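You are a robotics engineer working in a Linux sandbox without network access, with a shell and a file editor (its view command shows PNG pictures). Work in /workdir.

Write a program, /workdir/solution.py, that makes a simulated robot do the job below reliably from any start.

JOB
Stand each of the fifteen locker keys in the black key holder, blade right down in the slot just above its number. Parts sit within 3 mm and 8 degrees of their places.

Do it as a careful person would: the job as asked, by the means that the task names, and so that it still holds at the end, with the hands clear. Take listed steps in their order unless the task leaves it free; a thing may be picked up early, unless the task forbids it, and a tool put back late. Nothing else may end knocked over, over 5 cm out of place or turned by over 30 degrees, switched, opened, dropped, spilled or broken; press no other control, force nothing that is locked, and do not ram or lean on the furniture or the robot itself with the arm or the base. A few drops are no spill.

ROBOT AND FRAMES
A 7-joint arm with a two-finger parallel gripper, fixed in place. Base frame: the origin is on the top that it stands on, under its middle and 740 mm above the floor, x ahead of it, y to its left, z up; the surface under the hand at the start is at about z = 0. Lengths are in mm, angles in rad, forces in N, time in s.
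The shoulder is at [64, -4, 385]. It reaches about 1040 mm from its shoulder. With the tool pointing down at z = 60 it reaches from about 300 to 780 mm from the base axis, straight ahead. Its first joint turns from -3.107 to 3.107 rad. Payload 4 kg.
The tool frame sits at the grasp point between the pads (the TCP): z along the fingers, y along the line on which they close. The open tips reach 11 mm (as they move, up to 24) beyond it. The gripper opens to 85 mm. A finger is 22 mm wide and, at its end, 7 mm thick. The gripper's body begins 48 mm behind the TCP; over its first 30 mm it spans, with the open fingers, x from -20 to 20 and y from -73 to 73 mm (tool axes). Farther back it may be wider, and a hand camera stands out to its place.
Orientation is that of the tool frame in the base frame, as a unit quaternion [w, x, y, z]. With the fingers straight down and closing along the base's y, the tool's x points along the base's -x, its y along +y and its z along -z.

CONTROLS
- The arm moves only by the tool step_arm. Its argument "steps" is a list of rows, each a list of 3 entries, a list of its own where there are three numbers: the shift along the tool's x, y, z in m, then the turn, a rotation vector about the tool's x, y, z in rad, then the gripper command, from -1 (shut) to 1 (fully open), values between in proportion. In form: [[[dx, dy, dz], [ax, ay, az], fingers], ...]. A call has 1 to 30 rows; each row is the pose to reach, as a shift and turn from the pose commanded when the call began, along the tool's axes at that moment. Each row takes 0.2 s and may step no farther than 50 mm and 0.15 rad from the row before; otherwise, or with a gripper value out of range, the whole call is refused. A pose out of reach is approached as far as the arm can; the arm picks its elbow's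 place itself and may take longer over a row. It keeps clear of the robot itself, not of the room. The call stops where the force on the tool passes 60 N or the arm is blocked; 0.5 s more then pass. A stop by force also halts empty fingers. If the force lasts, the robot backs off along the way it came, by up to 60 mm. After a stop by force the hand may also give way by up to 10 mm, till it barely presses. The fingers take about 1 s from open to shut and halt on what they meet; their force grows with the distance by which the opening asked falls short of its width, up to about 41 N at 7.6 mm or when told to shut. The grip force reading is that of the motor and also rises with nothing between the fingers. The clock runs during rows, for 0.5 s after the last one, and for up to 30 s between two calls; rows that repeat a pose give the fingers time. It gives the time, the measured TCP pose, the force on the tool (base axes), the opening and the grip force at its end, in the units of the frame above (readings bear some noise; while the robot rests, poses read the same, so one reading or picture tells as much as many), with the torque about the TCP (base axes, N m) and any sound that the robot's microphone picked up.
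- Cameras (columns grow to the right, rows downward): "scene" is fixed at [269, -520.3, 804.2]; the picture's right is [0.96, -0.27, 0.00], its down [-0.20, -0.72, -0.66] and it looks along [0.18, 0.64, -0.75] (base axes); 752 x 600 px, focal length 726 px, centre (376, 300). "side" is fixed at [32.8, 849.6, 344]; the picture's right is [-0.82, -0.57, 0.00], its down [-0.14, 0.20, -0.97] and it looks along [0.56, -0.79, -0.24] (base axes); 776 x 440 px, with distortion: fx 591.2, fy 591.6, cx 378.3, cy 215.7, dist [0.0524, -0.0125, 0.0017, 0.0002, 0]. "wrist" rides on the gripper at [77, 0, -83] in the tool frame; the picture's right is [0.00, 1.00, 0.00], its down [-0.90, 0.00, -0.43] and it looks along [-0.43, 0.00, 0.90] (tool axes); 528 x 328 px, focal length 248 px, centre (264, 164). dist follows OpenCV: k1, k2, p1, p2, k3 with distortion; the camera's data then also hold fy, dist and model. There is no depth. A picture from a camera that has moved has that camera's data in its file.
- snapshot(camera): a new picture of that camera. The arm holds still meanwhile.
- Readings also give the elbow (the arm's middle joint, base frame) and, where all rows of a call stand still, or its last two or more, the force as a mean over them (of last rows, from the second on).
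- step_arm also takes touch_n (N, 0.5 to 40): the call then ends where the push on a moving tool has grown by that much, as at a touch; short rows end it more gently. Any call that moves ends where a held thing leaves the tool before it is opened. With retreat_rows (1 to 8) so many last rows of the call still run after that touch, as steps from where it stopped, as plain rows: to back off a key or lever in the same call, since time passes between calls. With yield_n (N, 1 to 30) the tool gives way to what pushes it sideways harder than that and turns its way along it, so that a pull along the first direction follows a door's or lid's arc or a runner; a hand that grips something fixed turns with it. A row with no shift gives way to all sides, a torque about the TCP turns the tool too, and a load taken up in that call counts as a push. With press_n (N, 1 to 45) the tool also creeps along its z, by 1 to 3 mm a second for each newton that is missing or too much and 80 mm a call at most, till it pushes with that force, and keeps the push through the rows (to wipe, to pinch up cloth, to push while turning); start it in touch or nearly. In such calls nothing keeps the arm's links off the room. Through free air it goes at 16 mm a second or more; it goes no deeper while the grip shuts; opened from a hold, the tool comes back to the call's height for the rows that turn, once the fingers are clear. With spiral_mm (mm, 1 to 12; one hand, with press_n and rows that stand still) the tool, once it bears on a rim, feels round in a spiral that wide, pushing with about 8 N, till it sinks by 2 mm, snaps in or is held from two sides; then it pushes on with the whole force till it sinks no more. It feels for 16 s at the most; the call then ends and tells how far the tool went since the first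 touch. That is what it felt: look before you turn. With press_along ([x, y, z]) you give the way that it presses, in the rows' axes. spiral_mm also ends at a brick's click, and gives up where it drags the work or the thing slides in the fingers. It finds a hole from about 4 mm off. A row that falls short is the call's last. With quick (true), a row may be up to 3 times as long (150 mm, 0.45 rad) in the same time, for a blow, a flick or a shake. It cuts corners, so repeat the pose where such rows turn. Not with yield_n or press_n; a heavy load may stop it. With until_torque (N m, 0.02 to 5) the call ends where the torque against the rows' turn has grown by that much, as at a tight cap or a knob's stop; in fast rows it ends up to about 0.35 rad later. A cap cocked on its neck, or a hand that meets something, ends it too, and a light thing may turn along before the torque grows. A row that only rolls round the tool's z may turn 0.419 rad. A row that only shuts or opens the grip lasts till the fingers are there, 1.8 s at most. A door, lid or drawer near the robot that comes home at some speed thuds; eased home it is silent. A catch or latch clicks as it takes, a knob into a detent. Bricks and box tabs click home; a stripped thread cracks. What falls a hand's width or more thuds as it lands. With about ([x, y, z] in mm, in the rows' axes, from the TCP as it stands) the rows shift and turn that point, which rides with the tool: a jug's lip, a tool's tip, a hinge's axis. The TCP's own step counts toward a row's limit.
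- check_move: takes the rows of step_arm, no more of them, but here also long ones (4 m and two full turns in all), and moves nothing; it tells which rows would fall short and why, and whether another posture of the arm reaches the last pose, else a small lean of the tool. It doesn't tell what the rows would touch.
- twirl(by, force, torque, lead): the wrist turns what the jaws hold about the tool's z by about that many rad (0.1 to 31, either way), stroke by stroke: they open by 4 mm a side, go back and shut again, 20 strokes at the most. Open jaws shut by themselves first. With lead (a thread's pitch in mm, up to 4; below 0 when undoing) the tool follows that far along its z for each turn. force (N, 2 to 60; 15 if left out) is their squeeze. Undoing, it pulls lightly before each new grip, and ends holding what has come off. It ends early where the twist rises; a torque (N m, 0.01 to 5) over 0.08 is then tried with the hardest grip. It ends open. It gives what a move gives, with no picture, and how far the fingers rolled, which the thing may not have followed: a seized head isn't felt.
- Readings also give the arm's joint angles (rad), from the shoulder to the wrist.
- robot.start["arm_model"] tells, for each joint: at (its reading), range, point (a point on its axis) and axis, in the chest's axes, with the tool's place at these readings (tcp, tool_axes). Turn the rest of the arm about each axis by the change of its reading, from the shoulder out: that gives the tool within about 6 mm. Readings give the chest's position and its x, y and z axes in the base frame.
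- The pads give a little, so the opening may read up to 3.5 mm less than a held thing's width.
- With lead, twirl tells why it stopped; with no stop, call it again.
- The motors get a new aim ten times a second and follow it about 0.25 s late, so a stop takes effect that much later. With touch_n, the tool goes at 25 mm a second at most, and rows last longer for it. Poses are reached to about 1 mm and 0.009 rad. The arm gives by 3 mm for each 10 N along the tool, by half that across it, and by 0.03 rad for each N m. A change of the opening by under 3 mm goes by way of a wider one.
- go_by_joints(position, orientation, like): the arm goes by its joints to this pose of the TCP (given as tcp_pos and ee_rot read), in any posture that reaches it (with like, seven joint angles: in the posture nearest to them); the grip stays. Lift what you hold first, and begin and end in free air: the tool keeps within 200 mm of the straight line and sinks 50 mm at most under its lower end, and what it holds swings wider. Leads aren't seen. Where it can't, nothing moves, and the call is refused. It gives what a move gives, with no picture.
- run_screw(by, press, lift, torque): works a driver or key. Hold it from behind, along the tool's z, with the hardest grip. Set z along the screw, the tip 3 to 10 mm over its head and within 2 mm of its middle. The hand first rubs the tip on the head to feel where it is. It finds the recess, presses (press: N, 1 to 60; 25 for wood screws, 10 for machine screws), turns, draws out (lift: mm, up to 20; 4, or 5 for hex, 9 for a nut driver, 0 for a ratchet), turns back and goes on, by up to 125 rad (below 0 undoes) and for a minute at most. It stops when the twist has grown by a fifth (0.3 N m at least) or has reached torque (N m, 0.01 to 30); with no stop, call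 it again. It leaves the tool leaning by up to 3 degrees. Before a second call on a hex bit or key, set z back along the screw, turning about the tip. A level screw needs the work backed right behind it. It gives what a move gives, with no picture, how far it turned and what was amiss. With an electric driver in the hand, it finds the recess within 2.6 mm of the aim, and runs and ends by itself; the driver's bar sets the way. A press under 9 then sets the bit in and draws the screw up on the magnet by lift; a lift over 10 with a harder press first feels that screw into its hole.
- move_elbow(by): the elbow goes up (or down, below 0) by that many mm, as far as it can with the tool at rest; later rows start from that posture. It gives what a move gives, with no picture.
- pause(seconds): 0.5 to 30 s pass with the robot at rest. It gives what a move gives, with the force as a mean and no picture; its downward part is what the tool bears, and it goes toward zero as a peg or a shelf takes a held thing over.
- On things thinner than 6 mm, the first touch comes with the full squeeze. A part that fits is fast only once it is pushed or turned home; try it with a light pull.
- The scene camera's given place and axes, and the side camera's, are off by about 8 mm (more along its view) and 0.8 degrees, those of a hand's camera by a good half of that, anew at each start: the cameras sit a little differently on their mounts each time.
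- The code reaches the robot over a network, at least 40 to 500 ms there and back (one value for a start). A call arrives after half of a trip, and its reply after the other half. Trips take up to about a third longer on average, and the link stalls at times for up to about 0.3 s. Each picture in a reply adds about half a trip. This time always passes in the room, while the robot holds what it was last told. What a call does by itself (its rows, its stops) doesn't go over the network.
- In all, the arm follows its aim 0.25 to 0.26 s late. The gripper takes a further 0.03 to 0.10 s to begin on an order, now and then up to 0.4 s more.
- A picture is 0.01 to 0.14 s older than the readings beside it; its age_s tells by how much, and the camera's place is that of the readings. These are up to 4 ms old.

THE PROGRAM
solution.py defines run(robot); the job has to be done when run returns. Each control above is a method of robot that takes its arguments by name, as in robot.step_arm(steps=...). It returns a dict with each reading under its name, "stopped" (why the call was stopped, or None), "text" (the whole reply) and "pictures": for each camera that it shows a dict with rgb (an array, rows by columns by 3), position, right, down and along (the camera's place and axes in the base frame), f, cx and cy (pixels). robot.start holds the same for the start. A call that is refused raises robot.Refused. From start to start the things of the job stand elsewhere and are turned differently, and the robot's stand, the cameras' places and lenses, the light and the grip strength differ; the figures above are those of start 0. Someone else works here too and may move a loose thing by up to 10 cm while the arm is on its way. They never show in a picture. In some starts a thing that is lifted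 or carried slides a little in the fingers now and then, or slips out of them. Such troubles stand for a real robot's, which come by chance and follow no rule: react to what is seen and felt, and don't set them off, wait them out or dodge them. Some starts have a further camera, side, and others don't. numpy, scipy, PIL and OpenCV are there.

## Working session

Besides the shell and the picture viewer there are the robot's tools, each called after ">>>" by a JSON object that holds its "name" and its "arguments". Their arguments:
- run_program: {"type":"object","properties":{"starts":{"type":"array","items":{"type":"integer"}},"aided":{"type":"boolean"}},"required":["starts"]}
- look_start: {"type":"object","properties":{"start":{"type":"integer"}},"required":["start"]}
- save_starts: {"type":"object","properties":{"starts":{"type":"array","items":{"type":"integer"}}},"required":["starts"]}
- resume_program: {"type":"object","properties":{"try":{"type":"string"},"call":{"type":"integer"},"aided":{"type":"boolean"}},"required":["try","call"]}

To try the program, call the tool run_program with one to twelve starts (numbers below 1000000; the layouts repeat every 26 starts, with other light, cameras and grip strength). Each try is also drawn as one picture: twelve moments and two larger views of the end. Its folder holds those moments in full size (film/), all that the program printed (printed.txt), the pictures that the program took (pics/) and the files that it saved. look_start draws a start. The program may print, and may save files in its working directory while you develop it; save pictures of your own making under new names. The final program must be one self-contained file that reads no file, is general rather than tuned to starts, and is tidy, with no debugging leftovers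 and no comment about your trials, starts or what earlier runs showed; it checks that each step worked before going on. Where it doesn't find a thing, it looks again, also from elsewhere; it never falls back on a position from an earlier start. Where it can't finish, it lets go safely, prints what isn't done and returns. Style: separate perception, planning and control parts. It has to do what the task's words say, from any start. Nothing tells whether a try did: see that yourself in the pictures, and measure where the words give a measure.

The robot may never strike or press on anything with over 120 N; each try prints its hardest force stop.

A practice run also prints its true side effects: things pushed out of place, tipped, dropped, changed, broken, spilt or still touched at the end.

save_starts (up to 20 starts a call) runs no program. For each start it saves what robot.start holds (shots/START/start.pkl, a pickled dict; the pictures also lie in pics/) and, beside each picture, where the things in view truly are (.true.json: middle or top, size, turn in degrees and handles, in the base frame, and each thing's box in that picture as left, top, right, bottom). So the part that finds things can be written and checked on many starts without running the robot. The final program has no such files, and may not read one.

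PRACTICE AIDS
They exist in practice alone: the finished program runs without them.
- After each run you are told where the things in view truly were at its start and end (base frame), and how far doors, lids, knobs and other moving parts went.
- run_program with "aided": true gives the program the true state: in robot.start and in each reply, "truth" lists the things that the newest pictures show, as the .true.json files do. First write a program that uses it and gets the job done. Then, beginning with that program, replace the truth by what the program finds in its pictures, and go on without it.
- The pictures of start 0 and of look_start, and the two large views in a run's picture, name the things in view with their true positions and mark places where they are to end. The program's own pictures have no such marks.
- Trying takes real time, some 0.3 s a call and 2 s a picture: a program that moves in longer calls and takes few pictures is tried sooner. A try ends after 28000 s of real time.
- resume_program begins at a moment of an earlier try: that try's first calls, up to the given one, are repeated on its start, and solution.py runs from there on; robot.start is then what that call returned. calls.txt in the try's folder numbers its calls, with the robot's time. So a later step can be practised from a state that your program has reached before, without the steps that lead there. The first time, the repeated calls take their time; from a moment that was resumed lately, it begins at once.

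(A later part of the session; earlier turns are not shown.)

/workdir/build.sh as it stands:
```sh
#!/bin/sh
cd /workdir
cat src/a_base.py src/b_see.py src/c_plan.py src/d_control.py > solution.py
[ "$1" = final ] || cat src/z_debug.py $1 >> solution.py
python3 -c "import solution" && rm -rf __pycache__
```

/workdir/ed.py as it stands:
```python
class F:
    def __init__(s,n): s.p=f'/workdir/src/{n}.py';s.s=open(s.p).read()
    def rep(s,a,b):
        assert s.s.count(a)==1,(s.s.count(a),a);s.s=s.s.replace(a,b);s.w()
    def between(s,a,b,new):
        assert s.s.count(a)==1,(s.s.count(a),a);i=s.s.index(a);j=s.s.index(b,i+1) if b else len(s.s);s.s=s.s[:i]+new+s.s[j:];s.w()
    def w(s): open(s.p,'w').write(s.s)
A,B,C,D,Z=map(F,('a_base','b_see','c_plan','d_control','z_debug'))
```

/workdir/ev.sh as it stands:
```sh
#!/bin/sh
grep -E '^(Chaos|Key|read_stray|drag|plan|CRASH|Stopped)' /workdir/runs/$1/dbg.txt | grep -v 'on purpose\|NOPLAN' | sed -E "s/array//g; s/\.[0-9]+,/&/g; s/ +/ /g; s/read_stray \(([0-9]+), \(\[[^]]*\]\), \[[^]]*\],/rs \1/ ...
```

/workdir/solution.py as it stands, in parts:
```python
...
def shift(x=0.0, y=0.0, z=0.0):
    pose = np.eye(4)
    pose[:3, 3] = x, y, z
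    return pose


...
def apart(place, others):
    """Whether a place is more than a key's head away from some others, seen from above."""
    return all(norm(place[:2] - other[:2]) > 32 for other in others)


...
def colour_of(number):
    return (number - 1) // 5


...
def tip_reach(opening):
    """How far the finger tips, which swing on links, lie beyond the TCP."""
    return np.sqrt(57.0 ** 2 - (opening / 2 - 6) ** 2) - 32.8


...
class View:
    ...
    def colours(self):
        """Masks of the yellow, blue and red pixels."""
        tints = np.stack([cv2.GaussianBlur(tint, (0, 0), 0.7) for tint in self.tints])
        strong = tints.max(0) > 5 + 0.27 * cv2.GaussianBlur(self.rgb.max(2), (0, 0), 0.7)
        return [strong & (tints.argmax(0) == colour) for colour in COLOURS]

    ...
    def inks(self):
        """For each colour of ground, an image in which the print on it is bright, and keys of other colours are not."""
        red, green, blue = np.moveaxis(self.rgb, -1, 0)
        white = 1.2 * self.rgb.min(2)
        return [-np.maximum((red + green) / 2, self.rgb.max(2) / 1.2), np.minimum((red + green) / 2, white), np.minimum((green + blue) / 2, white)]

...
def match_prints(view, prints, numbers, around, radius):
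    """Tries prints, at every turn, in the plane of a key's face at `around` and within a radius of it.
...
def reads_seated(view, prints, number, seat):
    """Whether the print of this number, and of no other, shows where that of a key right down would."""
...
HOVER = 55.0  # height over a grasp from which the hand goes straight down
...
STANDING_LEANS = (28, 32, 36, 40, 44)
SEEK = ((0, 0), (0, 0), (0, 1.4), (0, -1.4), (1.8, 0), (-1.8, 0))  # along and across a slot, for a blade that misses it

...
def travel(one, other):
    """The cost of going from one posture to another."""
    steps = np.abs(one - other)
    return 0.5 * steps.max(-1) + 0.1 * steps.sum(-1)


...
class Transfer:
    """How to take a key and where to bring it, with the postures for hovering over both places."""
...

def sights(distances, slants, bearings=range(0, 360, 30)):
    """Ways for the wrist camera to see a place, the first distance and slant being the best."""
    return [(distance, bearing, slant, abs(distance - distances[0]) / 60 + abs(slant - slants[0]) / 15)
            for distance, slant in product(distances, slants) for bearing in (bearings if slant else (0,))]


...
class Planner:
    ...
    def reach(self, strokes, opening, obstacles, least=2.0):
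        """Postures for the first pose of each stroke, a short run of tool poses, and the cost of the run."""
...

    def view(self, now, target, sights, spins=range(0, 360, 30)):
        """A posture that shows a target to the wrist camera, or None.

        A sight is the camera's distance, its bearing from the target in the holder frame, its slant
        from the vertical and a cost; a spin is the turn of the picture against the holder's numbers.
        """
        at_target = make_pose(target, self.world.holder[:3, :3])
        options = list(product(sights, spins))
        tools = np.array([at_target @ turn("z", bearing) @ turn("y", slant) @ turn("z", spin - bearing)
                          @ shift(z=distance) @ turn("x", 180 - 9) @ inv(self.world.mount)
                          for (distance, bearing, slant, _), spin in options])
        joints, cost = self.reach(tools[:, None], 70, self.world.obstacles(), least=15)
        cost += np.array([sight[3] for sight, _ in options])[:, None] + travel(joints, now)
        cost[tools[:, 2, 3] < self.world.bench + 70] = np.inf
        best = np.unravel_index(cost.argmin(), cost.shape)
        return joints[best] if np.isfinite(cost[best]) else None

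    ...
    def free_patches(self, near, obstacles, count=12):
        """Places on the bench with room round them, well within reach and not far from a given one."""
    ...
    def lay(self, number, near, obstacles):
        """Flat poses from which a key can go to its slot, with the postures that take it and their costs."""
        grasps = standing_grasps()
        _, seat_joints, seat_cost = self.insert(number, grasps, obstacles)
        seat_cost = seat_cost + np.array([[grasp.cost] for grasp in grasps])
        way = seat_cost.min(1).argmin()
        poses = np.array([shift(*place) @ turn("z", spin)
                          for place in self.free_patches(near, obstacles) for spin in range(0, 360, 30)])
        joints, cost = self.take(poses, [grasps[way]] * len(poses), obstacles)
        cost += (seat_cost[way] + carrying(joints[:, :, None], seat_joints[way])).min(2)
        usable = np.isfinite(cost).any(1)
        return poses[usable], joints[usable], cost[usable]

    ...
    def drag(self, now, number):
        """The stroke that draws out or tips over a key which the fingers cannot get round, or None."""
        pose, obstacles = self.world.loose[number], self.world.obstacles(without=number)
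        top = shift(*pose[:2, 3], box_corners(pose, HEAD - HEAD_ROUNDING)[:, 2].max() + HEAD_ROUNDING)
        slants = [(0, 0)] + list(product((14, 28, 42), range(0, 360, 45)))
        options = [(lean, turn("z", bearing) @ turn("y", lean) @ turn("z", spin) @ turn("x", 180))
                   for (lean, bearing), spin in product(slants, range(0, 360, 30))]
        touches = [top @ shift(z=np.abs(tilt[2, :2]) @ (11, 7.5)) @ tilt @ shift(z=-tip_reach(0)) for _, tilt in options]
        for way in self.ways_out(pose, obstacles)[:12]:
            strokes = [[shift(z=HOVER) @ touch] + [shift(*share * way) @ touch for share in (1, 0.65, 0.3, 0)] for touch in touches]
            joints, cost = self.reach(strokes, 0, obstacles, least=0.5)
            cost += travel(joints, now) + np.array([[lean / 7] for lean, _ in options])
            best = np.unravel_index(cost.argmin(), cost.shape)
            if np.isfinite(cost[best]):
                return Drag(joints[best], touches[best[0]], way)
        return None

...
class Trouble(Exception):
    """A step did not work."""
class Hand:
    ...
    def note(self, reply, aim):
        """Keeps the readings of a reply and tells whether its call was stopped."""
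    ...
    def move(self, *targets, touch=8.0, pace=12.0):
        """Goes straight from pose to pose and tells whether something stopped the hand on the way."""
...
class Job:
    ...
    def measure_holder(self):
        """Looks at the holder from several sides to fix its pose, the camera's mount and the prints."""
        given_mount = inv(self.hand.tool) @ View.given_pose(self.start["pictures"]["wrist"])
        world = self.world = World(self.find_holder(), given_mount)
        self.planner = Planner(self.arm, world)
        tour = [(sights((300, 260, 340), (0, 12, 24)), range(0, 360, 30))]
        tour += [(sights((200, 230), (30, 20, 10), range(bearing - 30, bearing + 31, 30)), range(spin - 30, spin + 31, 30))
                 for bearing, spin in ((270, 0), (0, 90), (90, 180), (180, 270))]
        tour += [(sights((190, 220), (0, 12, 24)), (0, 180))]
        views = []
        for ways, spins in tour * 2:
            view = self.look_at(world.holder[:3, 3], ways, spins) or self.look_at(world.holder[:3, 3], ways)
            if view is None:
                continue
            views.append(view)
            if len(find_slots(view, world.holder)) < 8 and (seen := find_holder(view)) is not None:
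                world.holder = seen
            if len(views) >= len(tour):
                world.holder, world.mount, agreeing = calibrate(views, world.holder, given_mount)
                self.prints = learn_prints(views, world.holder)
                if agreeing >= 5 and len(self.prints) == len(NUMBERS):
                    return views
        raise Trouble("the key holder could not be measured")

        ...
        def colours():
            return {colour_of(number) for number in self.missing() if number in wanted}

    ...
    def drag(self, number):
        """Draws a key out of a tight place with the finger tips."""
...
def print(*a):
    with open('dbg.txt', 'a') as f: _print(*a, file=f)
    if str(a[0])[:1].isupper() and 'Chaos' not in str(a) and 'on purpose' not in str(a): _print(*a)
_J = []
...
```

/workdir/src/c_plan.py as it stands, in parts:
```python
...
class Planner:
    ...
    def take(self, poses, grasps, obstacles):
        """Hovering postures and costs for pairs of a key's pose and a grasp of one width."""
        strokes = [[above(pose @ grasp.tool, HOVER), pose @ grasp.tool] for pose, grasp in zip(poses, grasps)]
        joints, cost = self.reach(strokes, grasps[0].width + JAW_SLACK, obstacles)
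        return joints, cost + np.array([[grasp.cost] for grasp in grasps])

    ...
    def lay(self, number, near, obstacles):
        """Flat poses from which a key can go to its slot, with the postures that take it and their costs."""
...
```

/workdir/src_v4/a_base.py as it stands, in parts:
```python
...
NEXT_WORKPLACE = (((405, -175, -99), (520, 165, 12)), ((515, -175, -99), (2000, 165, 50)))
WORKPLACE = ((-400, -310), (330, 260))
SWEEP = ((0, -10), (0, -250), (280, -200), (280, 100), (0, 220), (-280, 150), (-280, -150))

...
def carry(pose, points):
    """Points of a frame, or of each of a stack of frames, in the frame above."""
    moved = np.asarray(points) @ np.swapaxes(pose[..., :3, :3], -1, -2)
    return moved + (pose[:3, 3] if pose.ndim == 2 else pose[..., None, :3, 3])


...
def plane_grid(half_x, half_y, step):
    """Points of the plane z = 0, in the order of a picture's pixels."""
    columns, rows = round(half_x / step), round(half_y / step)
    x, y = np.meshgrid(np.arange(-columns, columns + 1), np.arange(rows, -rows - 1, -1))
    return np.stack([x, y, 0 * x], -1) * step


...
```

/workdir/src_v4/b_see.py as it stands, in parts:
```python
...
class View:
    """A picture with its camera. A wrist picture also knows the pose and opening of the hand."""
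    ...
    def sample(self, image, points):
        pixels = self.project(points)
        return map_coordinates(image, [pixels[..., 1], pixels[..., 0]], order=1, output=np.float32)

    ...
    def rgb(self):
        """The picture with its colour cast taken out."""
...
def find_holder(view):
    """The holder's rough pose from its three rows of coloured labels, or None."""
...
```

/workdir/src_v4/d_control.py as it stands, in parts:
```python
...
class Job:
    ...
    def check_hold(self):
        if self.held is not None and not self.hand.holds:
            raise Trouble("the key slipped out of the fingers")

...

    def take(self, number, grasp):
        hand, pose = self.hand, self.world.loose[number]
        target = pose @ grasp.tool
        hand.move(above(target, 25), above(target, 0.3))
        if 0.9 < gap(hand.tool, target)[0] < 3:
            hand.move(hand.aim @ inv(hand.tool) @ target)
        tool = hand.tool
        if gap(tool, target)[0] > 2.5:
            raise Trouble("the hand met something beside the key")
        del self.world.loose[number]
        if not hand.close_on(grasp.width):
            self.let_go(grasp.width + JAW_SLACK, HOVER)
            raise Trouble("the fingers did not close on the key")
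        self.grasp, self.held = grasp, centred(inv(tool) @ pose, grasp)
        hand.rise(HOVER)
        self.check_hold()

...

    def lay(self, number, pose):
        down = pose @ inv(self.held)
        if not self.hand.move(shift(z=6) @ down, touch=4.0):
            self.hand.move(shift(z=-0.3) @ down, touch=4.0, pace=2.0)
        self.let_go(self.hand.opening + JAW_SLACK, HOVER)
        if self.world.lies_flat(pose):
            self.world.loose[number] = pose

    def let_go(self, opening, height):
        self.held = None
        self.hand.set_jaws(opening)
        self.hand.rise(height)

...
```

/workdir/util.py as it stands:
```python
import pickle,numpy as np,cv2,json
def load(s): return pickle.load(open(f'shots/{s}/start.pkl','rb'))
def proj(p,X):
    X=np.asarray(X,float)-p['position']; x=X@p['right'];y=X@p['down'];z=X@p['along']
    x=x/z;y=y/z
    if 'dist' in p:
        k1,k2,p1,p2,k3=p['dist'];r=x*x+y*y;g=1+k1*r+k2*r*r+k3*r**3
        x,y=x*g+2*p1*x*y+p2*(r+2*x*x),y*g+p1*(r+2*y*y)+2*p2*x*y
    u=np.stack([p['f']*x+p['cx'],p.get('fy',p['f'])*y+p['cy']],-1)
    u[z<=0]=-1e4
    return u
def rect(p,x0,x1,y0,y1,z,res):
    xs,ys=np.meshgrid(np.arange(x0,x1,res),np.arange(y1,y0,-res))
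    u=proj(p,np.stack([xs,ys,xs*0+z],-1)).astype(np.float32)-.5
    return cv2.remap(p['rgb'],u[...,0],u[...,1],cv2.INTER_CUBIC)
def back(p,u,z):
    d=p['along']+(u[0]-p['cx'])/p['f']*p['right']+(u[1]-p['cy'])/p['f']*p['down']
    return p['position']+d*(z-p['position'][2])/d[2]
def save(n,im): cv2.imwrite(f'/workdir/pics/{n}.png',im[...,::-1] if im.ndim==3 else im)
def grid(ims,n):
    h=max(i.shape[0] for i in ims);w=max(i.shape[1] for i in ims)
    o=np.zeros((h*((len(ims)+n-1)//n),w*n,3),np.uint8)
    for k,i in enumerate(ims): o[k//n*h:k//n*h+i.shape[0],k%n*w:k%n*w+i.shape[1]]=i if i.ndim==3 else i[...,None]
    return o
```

```bash
cd /workdir && grep -n '^plan KEY 12' runs/018_start42/dbg.txt; n=$(grep -n '^plan KEY 12 bench w30' runs/018_start42/dbg.txt | tail -1 | cut -d: -f1); sed -n "$((n)),$((n+40))p" runs/018_start42/dbg.txt | sed 's/ q\[.*\]//' | cut -c1-130; grep '^plan KEY 7\|^Key\|drag' runs/018_start49/dbg.txt
```

```text
496:plan KEY 12 bench w30.0 spin-90 lean16 cost8.2 at[-249.08   99.62  -26.  ]
523:plan KEY 12 bench w30.0 spin90 lean-24 cost7.5 at[-226.63  188.92  -26.  ]
539:plan KEY 12 holder w28.0 spin-0 lean36 cost3.3 at[-70. 170. -26.]
558:plan KEY 12 bench w28.0 spin180 lean24 cost5.9 at[-79.94 220.39 -26.  ]
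575:plan KEY 12 holder w28.0 spin-0 lean36 cost3.8 at[-130. -250.  -26.]
plan KEY 12 bench w30.0 spin90 lean-24 cost7.5 at[-226.63  188.92  -26.  ]
  [468] step t815.0 p[808.6 124.4  76.8] f[-0.5 -0.4 -0.5] w41.7  c115 
  [469] go_b t817.1 p[843.3 122.1 104.2] f[ 0.5  0.1 -0.1] w41.7 dq 0.01 c127 
  [470] go_b t818.9 p[877.5 119.1  82. ] f[ 0.7 -0.4 -0.8] w41.7 dq 0.01 c139 
  [472] pic64 wrist
update_world ([12, 13], [])
refind_key (12, array([-0.03, -0.31,  0.  ,  0.  ,  0.  , -0.09]), np.float64(0.97))
  [473] step t823.2 p[877.9 120.3  28.1] f[0.5 0.5 0. ] w41.7  c111 
  [474] step t824.2 p[877.7 119.5  27.3] f[-0.1 -0.3 -0.1] w41.7  c110 
  [475] step t825.5 p[877.5 119.5  27. ] f[-1.1  0.7  0.3] w30.1  c110 
  [476] step t826.9 p[877.4 119.2  82.4] f[-0.1  0.7 -0.5] w30.1  c139 
  [477] go_b t829.4 p[815.6  65.   82.6] f[ 0.5 -0.3 -0.1] w30.1 dq 0.02 c126 
  [478] go_b t831.5 p[754.3  13.3  83.1] f[1.3 0.5 0.7] w28.4 dq 0.01 c114 
  [479] step t832.7 p[753.5  12.7  77.4] f[-0.6  0.6  0.3] w0.1  c115 STOP stopped in row 2: the held thing left the tool; the com
  [480] step t833.7 p[753.6  12.7  77.4] f[-1.   0.1 -0.3] w12.2  c115 
  [481] step t835.1 p[752.8  12.4 132.7] f[-0.1 -0.1  0.5] w12.2  c112 
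plan KEY 12 holder w28.0 spin-0 lean36 cost3.3 at[-70. 170. -26.]
  [482] step t836.5 p[753.2  12.2 132.9] f[-0.7 -0.2  0.2] w40.0  c112 
  [483] go_b t838.8 p[746.4   8.9 107.7] f[-0.1  0.1 -0.4] w40.0 dq 0.00 c124 
  [484] go_b t840.8 p[739.5   6.3  82. ] f[ 0.1 -0.1  0.3] w40.0 dq 0.01 c107 
  [486] pic65 wrist
update_world ([12, 13], [])
refind_key (12, None, np.float64(0.07))
  [487] go_b t845.5 p[702.7  41.  180. ] f[-0.5  0.4 -0.3] w40.0 dq 0.00 c113 
  [489] pic66 wrist
update_world ([12, 13], [])
  [490] go_b t849.6 p[767.9 -16.4  97.4] f[ 0.3 -0.3  0.4] w40.0 dq 0.01 c106 
  [492] pic67 wrist
  [493] go_b t855.7 p[759.5 -36.   92.4] f[ 1.1 -0.5 -0.4] w40.0 dq 0.01 c44 
  [495] pic68 wrist
  [496] go_b t859.4 p[761.3  10.3  93.5] f[ 0.2 -0.6 -0.5] w40.0 dq 0.01 c129 
  [498] pic69 wrist
  [499] go_b t863.8 p[747.7  -7.9  91.5] f[ 0.1 -0.3 -0.5] w40.0 dq 0.02 c121 
  [501] pic70 wrist
read_stray (4, array([788.33, -11.27,   6.22]), [12], (12, 'mid', array([783.35,  -0.57,   6.22]), 'inholder', array([-79.94, 220.
plan KEY 12 bench w28.0 spin180 lean24 cost5.9 at[-79.94 220.39 -26.  ]
  [502] step t871.3 p[747.7  -8.6  91.3] f[ 0.2 -0.7  0.7] w40.0  c121 
  [503] go_b t875.2 p[786.7  -8.1  81.8] f[0.  0.1 1.2] w40.0 dq 0.03 c132 
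  [505] pic71 wrist
update_world ([12, 13], [])
refind_key (12, array([-0.05,  0.18,  0.  ,  0.  ,  0.  ,  0.17]), np.float64(0.97))
Key 5: the key slipped out of the fingers
Key 9: the key slipped out of the fingers
plan KEY 7 bench w30.0 spin-90 lean32 cost8.7 at[-250.11  159.45  -26.  ]
plan KEY 7 holder w28.0 spin-0 lean36 cost3.6 at[  80. -280.  -26.]
plan KEY 7 bench w12.0 spin166 lean-0 cost7.3 at[  77.8  -275.52  -18.66]
plan KEY 7 holder w28.0 spin-0 lean36 cost4.2 at[ 165.33 -302.12  -26.  ]
```

```bash
cd /workdir && cat > t.py <<'E'
from dev import *
H=pickle.load(open('holders.pkl','rb'));ims=[]
for s in (0,8,12,18,19,20):
    d=load(s);v=View(d['pictures']['scene']);h=find_holder(v)
    g=plane_grid(700,560,3.3)+(0,0,-32)
    im=np.stack([v.sample(v.rgb[...,c],carry(h,g)) for c in range(3)],-1).clip(0,255).astype(np.uint8)
    def px(x,y): return int((x+700)/3.3),int((560-y)/3.3)
    cv2.rectangle(im,px(*WORKPLACE[0]),px(*WORKPLACE[1]),(0,255,0),1);cv2.line(im,px(-700,-400),px(700,-400),(255,0,255),1)
    cv2.circle(im,px(*carry(inv(h),np.array([60,0,0.]))[:2]),5,(255,0,0),-1)
    ims.append(im)
save('a',grid(ims,3))
E
python3 t.py; for r in runs/018_*; do echo $r $(grep -c 'left the tool' $r/dbg.txt) $(grep -c 'slipped' $r/dbg.txt) w30:$(grep -c 'bench w30' $r/dbg.txt) bench:$(grep -c 'KEY.*bench' $r/dbg.txt) minc:$(grep -o ' c-\?[0-9]* q' $r/dbg.txt | tr -d 'cq ' | sort -n | head -1) $(grep -A1 'bench w' $r/dbg.txt >/dev/null; grep '^plan KEY' $r/dbg.txt | awk 'p{print} {p=/bench/}' | sed -E 's/.*at\[ *(-?[0-9]+)[^ ]* +(-?[0-9]+).*/\1,\2/' | tr '\n' ' '); done
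```

```text
runs/018_start42 2 1 w30:2 bench:10 minc:16 -130,-280 -288,-198 -190,-310 -100,-190 -190,-160 -100,-190 -220,-250 -226,188 -70,170 -130,-250
runs/018_start43 0 0 w30:3 bench:6 minc:26 170,170 -160,-310 -10,170 -70,-280 -160,-190 -70,-280
runs/018_start44 0 0 w30:2 bench:6 minc:25 -250,-250 -135,134 -130,-190 50,-280 -130,-190 -220,-280
runs/018_start45 0 0 w30:0 bench:5 minc:7 -250,-250 -130,-250 -130,-250 -190,-310 -220,-190
runs/018_start46 0 0 w30:2 bench:5 minc:21 140,-280 230,80 110,170 50,170 -130,-280
runs/018_start47 0 0 w30:0 bench:6 minc:24 -177,181 -220,-130 -130,-190 -190,-280 -100,-190 -160,-280
runs/018_start48 0 0 w30:0 bench:5 minc:4 -220,-160 -130,-310 -130,-310 -70,-280 -160,-280
runs/018_start49 3 2 w30:2 bench:7 minc:15 170,230 -220,-160 -142,-286 80,-280 165,-302 -70,-280 110,-280
runs/018_start50 0 0 w30:1 bench:6 minc:23 -130,-310 -160,-310 -130,-190 -190,-160 -130,-220 -220,-250
runs/018_start51 0 0 w30:1 bench:7 minc:25 -190,-130 -280,-100 -160,-280 -130,-190 -220,-130 -220,-250 -220,-250
runs/018_start52 1 1 w30:1 bench:5 minc:12 -130,-310 -40,-280 -70,170 -100,-190 -130,-280
runs/018_start53 0 0 w30:3 bench:7 minc:20 -190,-310 -190,-160 200,80 -100,-190 200,80 -70,170 -190,-160
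```

View /workdir/pics/a.png

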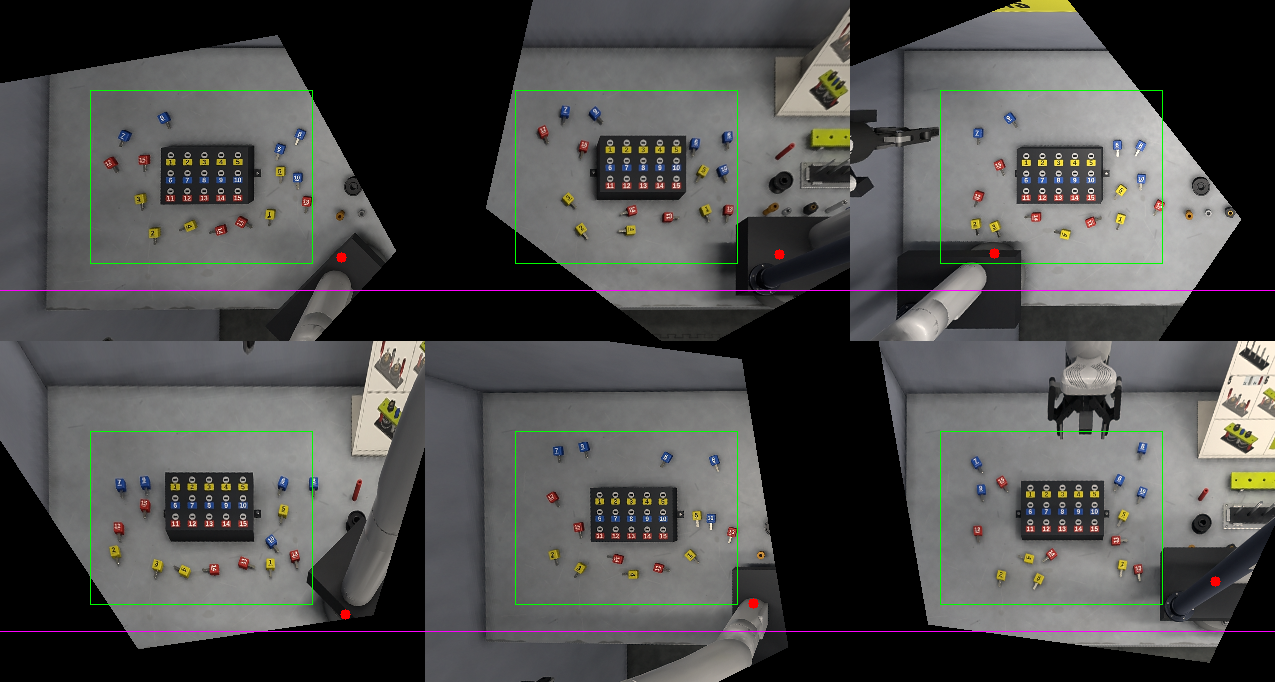

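```bash
cd /workdir && python3 - <<'E'
from ed import *
A.rep('WORKPLACE = ((-400, -310), (330, 260))','WORKPLACE = ((-400, -280), (330, 260))  # where a key may be laid, well inside the edge of the bench')
A.rep("SWEEP = ((0, -10), (0, -250), (280, -200), (280, 100), (0, 220), (-280, 150), (-280, -150))","SWEEP = ((0, -10), (0, -250), (280, -200), (280, 100), (0, 220), (-280, 150), (-280, -150))  # views that cover it")
D.rep('''    def lay(self, number, pose):
        down = pose @ inv(self.held)
''','''    def lay(self, number, pose):
        """Lowers the held key till it touches the bench and lets go of it there."""
        down = pose @ inv(self.held)
''')
D.rep('''touch=4.0, pace=2.0)
        self.let_go(''','''touch=4.0, pace=2.0)
        self.check_hold()
        self.let_go(''')
D.rep('''    def take(self, number, grasp):
''','''    def take(self, number, grasp):
        """Goes down round a key, grips it and lifts it."""
''')
E
awk 'length>120{print FILENAME":"FNR": "$0}' src/[a-d]_*.py
```

```text
src/a_base.py:204:         self.things = [thing for thing in self.things if thing.colour != colour_of(number) or apart(thing.place, [pose[:3, 3]])]
src/b_see.py:118:         return [-np.maximum((red + green) / 2, self.rgb.max(2) / 1.2), np.minimum((red + green) / 2, white), np.minimum((green + blue) / 2, white)]
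src/b_see.py:331:                 guesses += [(score, number, pose) for number, (score, pose) in match_prints(view, prints, numbers, around, 9).items()]
src/c_plan.py:222: ROUNDS = ((range(0, 360, 90), (40, 28, 52), 0.88), (range(45, 360, 90), (40, 28, 52), 0.82), (range(0, 360, 60), (54, 44), 0.68))
src/c_plan.py:357:             takes += [(grasp, face, postures, cost) for grasp, postures, cost in zip(alike, joints, costs + travel(joints, now))
src/c_plan.py:369:             transfers.append(Transfer(grasp, source, take_joints[first], seat, seat_joints[way, second], True, cost.min()))
src/c_plan.py:419:             transfers.append(Transfer(grasp, source, take_joints[first], goals[place], joints[place, second], False, cost.min()))
src/c_plan.py:442:         touches = [top @ shift(z=np.abs(tilt[2, :2]) @ (11, 7.5)) @ tilt @ shift(z=-tip_reach(0)) for _, tilt in options]
src/c_plan.py:444:             strokes = [[shift(z=HOVER) @ touch] + [shift(*share * way) @ touch for share in (1, 0.65, 0.3, 0)] for touch in touches]
src/d_control.py:48:         """Goes by the joints to a posture, in shorter legs where that is refused, and tells whether the arm was stopped."""
src/d_control.py:52:             reply = self.robot.go_by_joints(position=pose[:3, 3].tolist(), orientation=[w, x, y, z], like=joints.tolist())
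src/d_control.py:145:         tour += [(sights((200, 230), (30, 20, 10), range(bearing - 30, bearing + 31, 30)), range(spin - 30, spin + 31, 30))
src/d_control.py:207:         sweep = [(world.holder[:3, 3], sights((240, 280), (30, 20), (side, side - 30, side + 30))) for side in (270, 90)]
src/d_control.py:216:                     if thing.colour in colours() and not apart(thing.place, visited[-1:]) and apart(thing.place, examined):
src/d_control.py:262:         if not (hand.move(shift(z=8) @ drag.touch, touch=4.0) or hand.move(shift(z=-7) @ drag.touch, touch=3.0, pace=2.0)):
src/d_control.py:399:                 view = self.look_at(world.standing[middle][:3, 3], sights((210, 250), slants, (270, 240, 300, 90, 60, 120)))
src/d_control.py:402:                 doubtful -= {number for number in doubtful if reads_seated(view, self.prints, number, world.standing[number])}
```

```bash
cd /workdir && python3 - <<'E'
from ed import *
A.rep('''        self.things = [thing for thing in self.things if thing.colour != colour_of(number) or apart(thing.place, [pose[:3, 3]])]''',
'''        self.things = [thing for thing in self.things
                       if thing.colour != colour_of(number) or apart(thing.place, [pose[:3, 3]])]''')
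B.rep('''        white = 1.2 * self.rgb.min(2)
        return [-np.maximum((red + green) / 2, self.rgb.max(2) / 1.2), np.minimum((red + green) / 2, white), np.minimum((green + blue) / 2, white)]''',
'''        black, white = self.rgb.max(2) / 1.2, self.rgb.min(2) * 1.2
        warm, cool = (red + green) / 2, (green + blue) / 2
        return [-np.maximum(warm, black), np.minimum(warm, white), np.minimum(cool, white)]''')
B.rep('''                guesses += [(score, number, pose) for number, (score, pose) in match_prints(view, prints, numbers, around, 9).items()]''',
'''                matches = match_prints(view, prints, numbers, around, 9)
                guesses += [(score, number, pose) for number, (score, pose) in matches.items()]''')
C.rep('''ROUNDS = ((range(0, 360, 90), (40, 28, 52), 0.88), (range(45, 360, 90), (40, 28, 52), 0.82), (range(0, 360, 60), (54, 44), 0.68))''',
'''ROUNDS = ((range(0, 360, 90), (40, 28, 52), 0.88),
          (range(45, 360, 90), (40, 28, 52), 0.82),
          (range(0, 360, 60), (54, 44), 0.68))
# Sights and spins of the holder that together fix its pose and the camera's mount.
TOUR = [(sights((300, 260, 340), (0, 12, 24)), ANY_TURN),
        *[(sights((200, 230), (30, 20, 10), about(bearing)), about(bearing + 90)) for bearing in (270, 0, 90, 180)],
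        (sights((190, 220), (0, 12, 24)), (0, 180))]''')
C.rep('''def sights(distances, slants, bearings=range(0, 360, 30)):''','''def about(*angles):
    return [angle + step for angle in angles for step in (0, -30, 30)]


def sights(distances, slants, bearings=ANY_TURN):''')
C.rep('''SEEK = ((0, 0),''','''ANY_TURN = range(0, 360, 30)
SEEK = ((0, 0),''')
C.rep("def view(self, now, target, sights, spins=range(0, 360, 30)):","def view(self, now, target, sights, spins):")
C.rep("for place in self.free_patches(near, obstacles) for spin in range(0, 360, 30)])","for place in self.free_patches(near, obstacles) for spin in ANY_TURN])")
C.rep("product(slants, range(0, 360, 30))]","product(slants, ANY_TURN)]")
C.rep('''            takes += [(grasp, face, postures, cost) for grasp, postures, cost in zip(alike, joints, costs + travel(joints, now))''',
'''            costs += travel(joints, now)
            takes += [(grasp, face, postures, cost) for grasp, postures, cost in zip(alike, joints, costs)''')
C.rep('''            transfers.append(Transfer(grasp, source, take_joints[first], seat, seat_joints[way, second], True, cost.min()))''',
'''            transfers.append(Transfer(grasp, source, take_joints[first], seat, seat_joints[way, second],
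                                      into_holder=True, cost=cost.min()))''')
C.rep('''            transfers.append(Transfer(grasp, source, take_joints[first], goals[place], joints[place, second], False, cost.min()))''',
'''            transfers.append(Transfer(grasp, source, take_joints[first], goals[place], joints[place, second],
                                      into_holder=False, cost=cost.min()))''')
C.rep('''        touches = [top @ shift(z=np.abs(tilt[2, :2]) @ (11, 7.5)) @ tilt @ shift(z=-tip_reach(0)) for _, tilt in options]''',
'''        touches = [top @ shift(z=np.abs(tilt[2, :2]) @ (11, 7.5)) @ tilt @ shift(z=-tip_reach(0))
                   for _, tilt in options]''')
C.rep('''            strokes = [[shift(z=HOVER) @ touch] + [shift(*share * way) @ touch for share in (1, 0.65, 0.3, 0)] for touch in touches]
            joints, cost = self.reach(strokes, 0, obstacles, least=0.5)''',
'''            stroke = np.array([shift(z=HOVER)] + [shift(*share * way) for share in (1, 0.65, 0.3, 0)])
            joints, cost = self.reach([stroke @ touch for touch in touches], 0, obstacles, least=0.5)''')
D.rep('''"""Goes by the joints to a posture, in shorter legs where that is refused, and tells whether the arm was stopped."""''','''"""Goes by the joints to a posture, in shorter legs if need be, and tells whether the arm was stopped."""''')
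D.rep('''            reply = self.robot.go_by_joints(position=pose[:3, 3].tolist(), orientation=[w, x, y, z], like=joints.tolist())''',
'''            reply = self.robot.go_by_joints(position=pose[:3, 3].tolist(), orientation=[w, x, y, z],
                                            like=joints.tolist())''')
D.between('''        tour = [(sights((300''','''        views = []
        for ways, spins in tour''','')
D.rep("in tour * 2","in TOUR * 2");D.rep("len(tour)","len(TOUR)")
D.rep("spins=range(0, 360, 30)","spins=ANY_TURN")
D.rep("(30, 20), (side, side - 30, side + 30)))","(30, 20), about(side)))")
D.rep('''                    if thing.colour in colours() and not apart(thing.place, visited[-1:]) and apart(thing.place, examined):''',
'''                    new_here = not apart(thing.place, visited[-1:]) and apart(thing.place, examined)
                    if new_here and thing.colour in colours():''')
D.rep('''        if not (hand.move(shift(z=8) @ drag.touch, touch=4.0) or hand.move(shift(z=-7) @ drag.touch, touch=3.0, pace=2.0)):''',
'''        if not (hand.move(shift(z=8) @ drag.touch, touch=4.0)
                or hand.move(shift(z=-7) @ drag.touch, touch=3.0, pace=2.0)):''')
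D.rep("slants, (270, 240, 300, 90, 60, 120)))","slants, about(270, 90)))")
D.rep('''                doubtful -= {number for number in doubtful if reads_seated(view, self.prints, number, world.standing[number])}''',
'''                doubtful = {number for number in doubtful
                            if not reads_seated(view, self.prints, number, world.standing[number])}''')
E
awk 'length>120{print FILENAME":"FNR": "$0}' src/[a-d]_*.py; ./build.sh final; python3 -m pyflakes solution.py 2>&1 | head; sed -n '/def measure_holder/,/could not be measured/p' solution.py
cat > src/chaos.py <<'E'

_rng = None
_dropped = {}
def _drop(j):
    h = j.hand
    d = h.aim[:3, :3].T @ np.r_[_rng.normal(0, 4, 2), 2] / 1000
    rows = [[(d * i).tolist(), [0, 0, 0], -0.1 if i < 4 else -1] for i in (1, 2, 3, 4)]
    h.note(h.robot.step_arm(steps=rows + rows[-1:] * 4), None)
    print('Chaos drop', carry(inv(j.world.holder), h.tool[:3, 3]))
_check = Job.check_hold
def _c(j):
    global _rng
    _rng = _rng or np.random.default_rng(int(abs(j.world.holder[0, 3]) * 1000) + 7)
    k = len(j.world.standing)
    if j.held is not None and j.hand.holds and j.hand.tool[2, 3] > 75 and _dropped.get(k, 0) < 1 and _rng.random() < 0.2:
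        _dropped[k] = 1
        _drop(j)
        raise Trouble('dropped on purpose')
    _check(j)
Job.check_hold = _c
_fh = find_holder
_n = []
def find_holder(view):
    _n.append(1)
    return None if view.shape[1] > 600 and len(_n) < 30 and _J[0].world is None else _fh(view)
E
./build.sh src/chaos.py; python3 - <<'E'
from dev import *
for s in range(26):
    d=load(s);print(s,{k:v['rgb'].shape[1] for k,v in d['pictures'].items()},find_holder(View(d['pictures']['wrist'])) is not None,end=' | ')
E
```

```text
python3.13: No module named pyflakes
    def measure_holder(self):
        """Looks at the holder from several sides to fix its pose, the camera's mount and the prints."""
        given_mount = inv(self.hand.tool) @ View.given_pose(self.start["pictures"]["wrist"])
        world = self.world = World(self.find_holder(), given_mount)
        self.planner = Planner(self.arm, world)
        views = []
        for ways, spins in TOUR * 2:
            view = self.look_at(world.holder[:3, 3], ways, spins) or self.look_at(world.holder[:3, 3], ways)
            if view is None:
                continue
            views.append(view)
            if len(find_slots(view, world.holder)) < 8 and (seen := find_holder(view)) is not None:
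                world.holder = seen
            if len(views) >= len(TOUR):
                world.holder, world.mount, agreeing = calibrate(views, world.holder, given_mount)
                self.prints = learn_prints(views, world.holder)
                if agreeing >= 5 and len(self.prints) == len(NUMBERS):
                    return views
        raise Trouble("the key holder could not be measured")
0 {'scene': 752, 'wrist': 528, 'side': 776} True | 1 {'scene': 752, 'wrist': 528, 'side': 776} True | 2 {'scene': 752, 'wrist': 528, 'side': 776} True | 3 {'scene': 752, 'wrist': 528, 'side': 776} False | 4 {'scene': 752, 'wrist': 528, 'side': 776} True | 5 {'scene': 752, 'wrist': 528, 'side': 776} True | 6 {'scene': 752, 'wrist': 528, 'side': 776} True | 7 {'scene': 752, 'wrist': 528, 'side': 776} False | 8 {'scene': 752, 'wrist': 528, 'side': 776} False | 9 {'scene': 752, 'wrist': 528, 'side': 776} False | 10 {'scene': 752, 'wrist': 528, 'side': 776} True | 11 {'scene': 752, 'wrist': 528, 'side': 776} True | 12 {'scene': 752, 'wrist': 528, 'side': 776} False | 13 {'scene': 752, 'wrist': 528, 'side': 776} True | 14 {'scene': 752, 'wrist': 528, 'side': 776} True | 15 {'scene': 752, 'wrist': 528, 'side': 776} True | 16 {'scene': 752, 'wrist': 528, 'side': 776} True | 17 {'scene': 752, 'wrist': 528, 'side': 776} True | 18 {'scene': 752, 'wrist': 528, 'side': 776} True | 19 {'scene': 752, 'wrist': 528, 'side': 776} True | 20 {'scene': 752, 'wrist': 528, 'side': 776} True | 21 {'scene': 752, 'wrist': 528, 'side': 776} False | 22 {'scene': 752, 'wrist': 528, 'side': 776} True | 23 {'scene': 752, 'wrist': 528, 'side': 776} True | 24 {'scene': 752, 'wrist': 528, 'side': 776} False | 25 {'scene': 752, 'wrist': 528, 'side': 776} True | 
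```

>>> {"name": "run_program", "arguments": {"starts": [3,7,24,18], "aided": true}}

```text
start 3: the program ran to its end; ended at 2307 s after 1330 calls; force stops 0; side effects: none; picture: runs/019_start3/film.png
truly, at the start (base frame, mm): locker one key middle [288.0, -148.0, 6.0], turned -136.0 degrees; locker two key middle [748.0, -182.0, 6.0], turned 171.0 degrees; locker three key middle [620.0, -75.0, 6.0], turned -151.0 degrees; locker four key middle [476.0, -99.0, 6.0], turned 91.0 degrees; locker five key middle [280.0, -291.0, 6.0], turned -178.0 degrees; locker six key middle [322.0, -478.0, 6.0], turned 135.0 degrees; locker seven key middle [773.0, -365.0, 6.0], turned 162.0 degrees; locker eight key middle [263.0, -371.0, 6.0], turned -176.0 degrees; locker nine key middle [608.0, -487.0, 6.0], turned -171.0 degrees; locker ten key middle [201.0, -397.0, 6.0], turned -176.0 degrees; locker eleven key middle [362.0, -119.0, 6.0], turned -107.0 degrees; locker twelve key middle [771.0, -273.0, 6.0], turned -147.0 degrees; locker thirteen key middle [151.0, -232.0, 6.0], turned 160.0 degrees; locker fourteen key middle [547.0, -161.0, 6.0], turned 93.0 degrees; locker fifteen key middle [680.0, -172.0, 6.0], turned 153.0 degrees
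truly, at the end (base frame, mm): locker one key middle [574.0, -351.0, 35.0], turned -180.0 degrees; locker two key middle [522.0, -351.0, 35.0], turned 180.0 degrees; locker three key middle [470.0, -351.0, 35.0], turned -180.0 degrees; locker four key middle [419.0, -351.0, 35.0], turned 180.0 degrees; locker five key middle [516.0, -683.0, 6.0], turned -73.0 degrees; locker six key middle [574.0, -295.0, 35.0], turned -180.0 degrees; locker seven key middle [522.0, -295.0, 35.0], turned 0.0 degrees; locker eight key middle [470.0, -295.0, 35.0], turned 0.0 degrees; locker nine key middle [418.0, -295.0, 35.0], turned -180.0 degrees; locker ten key middle [366.0, -295.0, 35.0], turned -180.0 degrees; locker eleven key middle [574.0, -239.0, 35.0], turned -180.0 degrees; locker twelve key middle [522.0, -239.0, 35.0], turned 180.0 degrees; locker thirteen key middle [470.0, -239.0, 35.0], turned 180.0 degrees; locker fourteen key middle [418.0, -239.0, 35.0], turned -180.0 degrees; locker fifteen key middle [366.0, -239.0, 35.0], turned -180.0 degrees; brass bush middle [50.0, -156.0, 14.0], turned 180.0 degrees
Key 5: the key was not found
Key 5: the hand cannot get at the key
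Key 9: the key slipped out of the fingers
Key 9: the key slipped out of the fingers
Key 10: the key slipped out of the fingers
Key 5: the key was not found
Key 5: the hand cannot get at the key
Key 5: the hand cannot get at the key
Key 9: the key slipped out of the fingers
Key 5: the key was not found
Key 5: the hand cannot get at the key
Not done: keys [5] were not seen to stand in their slots.
real 2858.445911884308 cpu 327.6259482

start 7: the program ran to its end; ended at 1588 s after 923 calls; force stops 0; side effects: none; picture: runs/019_start7/film.png
truly, at the start (base frame, mm): locker one key middle [279.0, -211.0, 6.0], turned -152.0 degrees; locker two key middle [783.0, -221.0, 6.0], turned 174.0 degrees; locker three key middle [639.0, -204.0, 6.0], turned -158.0 degrees; locker four key middle [510.0, -138.0, 6.0], turned 97.0 degrees; locker five key middle [269.0, -315.0, 6.0], turned 151.0 degrees; locker six key middle [299.0, -493.0, 6.0], turned -168.0 degrees; locker seven key middle [804.0, -351.0, 6.0], turned 165.0 degrees; locker eight key middle [261.0, -407.0, 6.0], turned 169.0 degrees; locker nine key middle [675.0, -511.0, 6.0], turned -130.0 degrees; locker ten key middle [185.0, -309.0, 6.0], turned -170.0 degrees; locker eleven key middle [376.0, -172.0, 6.0], turned -113.0 degrees; locker twelve key middle [776.0, -440.0, 6.0], turned 173.0 degrees; locker thirteen key middle [152.0, -223.0, 6.0], turned 177.0 degrees; locker fourteen key middle [523.0, -196.0, 6.0], turned 75.0 degrees; locker fifteen key middle [657.0, -418.0, 6.0], turned 171.0 degrees
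truly, at the end (base frame, mm): locker one key middle [574.0, -401.0, 35.0], turned -179.0 degrees; locker two key middle [522.0, -401.0, 35.0], turned -3.0 degrees; locker three key middle [470.0, -401.0, 35.0], turned -180.0 degrees; locker four key middle [418.0, -401.0, 35.0], turned 0.0 degrees; locker five key middle [366.0, -401.0, 35.0], turned 179.0 degrees; locker six key middle [574.0, -345.0, 35.0], turned 180.0 degrees; locker seven key middle [522.0, -345.0, 35.0], turned 180.0 degrees; locker eight key middle [470.0, -345.0, 35.0], turned 180.0 degrees; locker nine key middle [418.0, -345.0, 35.0], turned 0.0 degrees; locker ten key middle [366.0, -345.0, 35.0], turned -180.0 degrees; locker eleven key middle [574.0, -289.0, 35.0], turned -180.0 degrees; locker twelve key middle [522.0, -289.0, 35.0], turned 180.0 degrees; locker thirteen key middle [470.0, -289.0, 35.0], turned -179.0 degrees; locker fourteen key middle [418.0, -289.0, 35.0], turned 0.0 degrees; locker fifteen key middle [366.0, -289.0, 35.0], turned -180.0 degrees; brass bush middle [50.0, -206.0, 14.0], turned -180.0 degrees
All keys stand in their slots.
real 1949.3337507247925 cpu 148.461495181

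start 24: the program ran to its end; ended at 1823 s after 990 calls; force stops 0; side effects: none; picture: runs/019_start24/film.png
truly, at the start (base frame, mm): locker one key middle [331.0, 55.0, 6.0], turned -97.0 degrees; locker two key middle [606.0, 439.0, 6.0], turned -159.0 degrees; locker three key middle [629.0, 294.0, 6.0], turned -114.0 degrees; locker four key middle [512.0, 306.0, 6.0], turned 129.0 degrees; locker five key middle [389.0, -2.0, 6.0], turned -124.0 degrees; locker six key middle [562.0, -114.0, 6.0], turned -137.0 degrees; locker seven key middle [841.0, 217.0, 6.0], turned -95.0 degrees; locker eight key middle [520.0, -141.0, 6.0], turned -128.0 degrees; locker nine key middle [748.0, 172.0, 6.0], turned -147.0 degrees; locker ten key middle [469.0, -73.0, 6.0], turned -121.0 degrees; locker eleven key middle [398.0, 217.0, 6.0], turned -39.0 degrees; locker twelve key middle [688.0, 363.0, 6.0], turned -136.0 degrees; locker thirteen key middle [282.0, -13.0, 6.0], turned -96.0 degrees; locker fourteen key middle [488.0, 226.0, 6.0], turned 121.0 degrees; locker fifteen key middle [698.0, 247.0, 6.0], turned -147.0 degrees
truly, at the end (base frame, mm): locker one key middle [690.0, 123.0, 35.0], turned 45.0 degrees; locker two key middle [653.0, 85.0, 35.0], turned -140.0 degrees; locker three key middle [616.0, 49.0, 35.0], turned -135.0 degrees; locker four key middle [580.0, 12.0, 35.0], turned 45.0 degrees; locker five key middle [542.0, -25.0, 35.0], turned 45.0 degrees; locker six key middle [650.0, 162.0, 35.0], turned -136.0 degrees; locker seven key middle [613.0, 126.0, 35.0], turned -135.0 degrees; locker eight key middle [576.0, 88.0, 35.0], turned -135.0 degrees; locker nine key middle [540.0, 52.0, 35.0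], turned -135.0 degrees; locker ten key middle [503.0, 15.0, 35.0], turned -135.0 degrees; locker eleven key middle [610.0, 202.0, 35.0], turned -135.0 degrees; locker twelve key middle [573.0, 165.0, 35.0], turned -135.0 degrees; locker thirteen key middle [537.0, 128.0, 35.0], turned -135.0 degrees; locker fourteen key middle [500.0, 91.0, 35.0], turned -135.0 degrees; locker fifteen key middle [463.0, 54.0, 35.0], turned -135.0 degrees; brass bush middle [181.0, -110.0, 14.0], turned -135.0 degrees
Key 14: the key was not found
All keys stand in their slots.
real 2197.6874811649323 cpu 170.392399593

start 18: the program ran to its end; ended at 1497 s after 877 calls; force stops 0; side effects: none; picture: runs/019_start18/film.png
truly, at the start (base frame, mm): locker one key middle [124.0, -275.0, 6.0], turned 135.0 degrees; locker two key middle [447.0, -654.0, 6.0], turned 147.0 degrees; locker three key middle [385.0, -531.0, 6.0], turned 120.0 degrees; locker four key middle [331.0, -474.0, 6.0], turned 21.0 degrees; locker five key middle [-23.0, -367.0, 6.0], turned 121.0 degrees; locker six key middle [-84.0, -432.0, 6.0], turned 113.0 degrees; locker seven key middle [284.0, -790.0, 6.0], turned 140.0 degrees; locker eight key middle [-156.0, -358.0, 6.0], turned 138.0 degrees; locker nine key middle [224.0, -741.0, 6.0], turned 139.0 degrees; locker ten key middle [64.0, -321.0, 6.0], turned 171.0 degrees; locker eleven key middle [168.0, -337.0, 6.0], turned -155.0 degrees; locker twelve key middle [387.0, -699.0, 6.0], turned 134.0 degrees; locker thirteen key middle [49.0, -237.0, 6.0], turned 149.0 degrees; locker fourteen key middle [264.0, -408.0, 6.0], turned 46.0 degrees; locker fifteen key middle [277.0, -691.0, 6.0], turned 129.0 degrees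; brass bush middle [-75.0, -146.0, 14.0], turned 135.0 degrees
truly, at the end (base frame, mm): locker one key middle [158.0, -654.0, 35.0], turned 134.0 degrees; locker two key middle [121.0, -617.0, 35.0], turned 136.0 degrees; locker three key middle [85.0, -581.0, 35.0], turned 135.0 degrees; locker four key middle [48.0, -544.0, 35.0], turned 135.0 degrees; locker five key middle [11.0, -508.0, 35.0], turned 135.0 degrees; locker six key middle [198.0, -614.0, 35.0], turned -45.0 degrees; locker seven key middle [161.0, -578.0, 35.0], turned 135.0 degrees; locker eight key middle [124.0, -541.0, 35.0], turned 135.0 degrees; locker nine key middle [87.0, -504.0, 35.0], turned 135.0 degrees; locker ten key middle [51.0, -468.0, 35.0], turned 135.0 degrees; locker eleven key middle [236.0, -575.0, 35.0], turned 135.0 degrees; locker twelve key middle [200.0, -539.0, 35.0], turned -45.0 degrees; locker thirteen key middle [164.0, -501.0, 35.0], turned 135.0 degrees; locker fourteen key middle [127.0, -465.0, 35.0], turned 135.0 degrees; locker fifteen key middle [90.0, -428.0, 35.0], turned 135.0 degrees
All keys stand in their slots.
real 1851.7190430164337 cpu 151.221960136
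```

```bash
cd /workdir && ./ev.sh 019_start3 | grep -B1 -A3 'rs [0-9]* 5 \|^Key 5' | head -24; grep -B6 -A3 'Key 14: the key was not' runs/019_start24/dbg.txt | sed 's/ q\[.*\]//' | cut -c1-150; ./ev.sh 019_start24 | grep -B8 -A3 'Key 14: the key was not'; grep -m1 -B1 'seat err' runs/018_start43/dbg.txt | cut -c1-200; grep -m1 '^plan' runs/018_start43/dbg.txt; cat > solution.py <<'E'
import numpy as np
from scipy.spatial.transform import Rotation
def run(robot):
    s = robot.start
    w,x,y,z = s['ee_rot']; R = Rotation.from_quat([x,y,z,w]).as_matrix()
    up = R[2]
    rows = [[[0,0,0], (up*np.radians(i)).tolist(), -1] for i in range(1,17)]
    r = robot.step_arm(steps=rows, about=[0,0,18], until_torque=1.0)
    w,x,y,z = r['ee_rot']; print(np.degrees((Rotation.from_quat([x,y,z,w])*Rotation.from_matrix(R).inv()).as_rotvec()), r['torque'], r['ft_force'], r['stopped'], r['gripper_width'])
    robot.step_arm(steps=[[[0,0,0],[0,0,0],0.0]])
    robot.step_arm(steps=[[(up*0.01*i).tolist(),[0,0,0],0.0] for i in range(1,8)])
E
```

```text
rs 13 None
Key 5: the key was not found
rs 2 5 -55 384 -26 up 0. 0. 1.
drag None
Key 5: the hand cannot get at the key
plan KEY 1 holder w28 spin-0 lean32
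plan KEY 4 holder w28 spin-0 lean28
Chaos drop 14 -178 59
--
rs 13 None
Key 5: the key was not found
rs 2 5 -55 384 -26 up 0. 0.01 1. 
drag None
Key 5: the hand cannot get at the key
rs 2 5 -55 384 -26 up 0. 0. 1.
drag None
Key 5: the hand cannot get at the key
plan KEY 9 bench w28 spin-0 lean-24
plan KEY 9 holder w28 spin-0 lean40
Key 9: the key slipped out of the fingers
--
rs 13 None
Key 5: the key was not found
rs 2 5 -55 384 -26 up 0. 0. 1.
  [775] go_b t1438.1 p[802.2 208.3 165. ] f[0.4 0.2 0.8] w69.9 dq 0.05 c118 
  [777] pic141 wrist
update_world ([11, 12, 13], [(2, [60.0, -84.0, 7.0]), (0, [431.0, -144.0, -25.0])])
  [778] go_b t1442.1 p[617.2 408.6 176.4] f[ 0.3 -0.5  0. ] w69.9 dq 0.07 c105 
  [780] pic142 wrist
update_world ([11, 12, 13], [(2, [60.0, -84.0, 7.0]), (0, [431.0, -144.0, -25.0])])
Key 14: the key was not found
  [781] step t1444.8 p[617.5 409.6 181. ] f[-0.5  0.8 -0.5] w69.9  c105 
  [782] step t1445.8 p[617.5 409.5 180.6] f[ 0.2 -1.   0.4] w69.9  c105 
  [783] go_b t1447.6 p[567.9 425.8 176.8] f[-0.8 -0.6  0.2] w69.9 dq 0.03 c103 
plan KEY 7 bench w30 spin90 lean16
plan KEY 7 holder w28 spin-0 lean36
plan KEY 15 bench w28 spin-0 lean-8
plan KEY 15 holder w28 spin-0 lean28
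Chaos drop 137 -80 63 
rs 5 15 103 -56 14 up 0. 1. 0.
plan KEY 14 holder w28 spin-0 lean28
Chaos drop 13 -85 85 
Key 14: the key was not found
rs 5 14 55 -79 6.06 up 0. 0. 1.
plan KEY 14 holder w28 spin-0 lean44
plan KEY 11 holder w28 spin-0 lean36
  [81] step t148.1 p[563.1  25.5  59.2] f[-1.2 -0.1  3.7] w27.9  c62 q[ 0.56  1.15  0.01  1.99 -1.34 -0.94 -0.01] 
   seat err [-0.3  0.1 -0.8]
plan KEY 5 bench w30.0 spin-90 lean-8 cost9.6 at[180.94  15.36 -26.  ]
```

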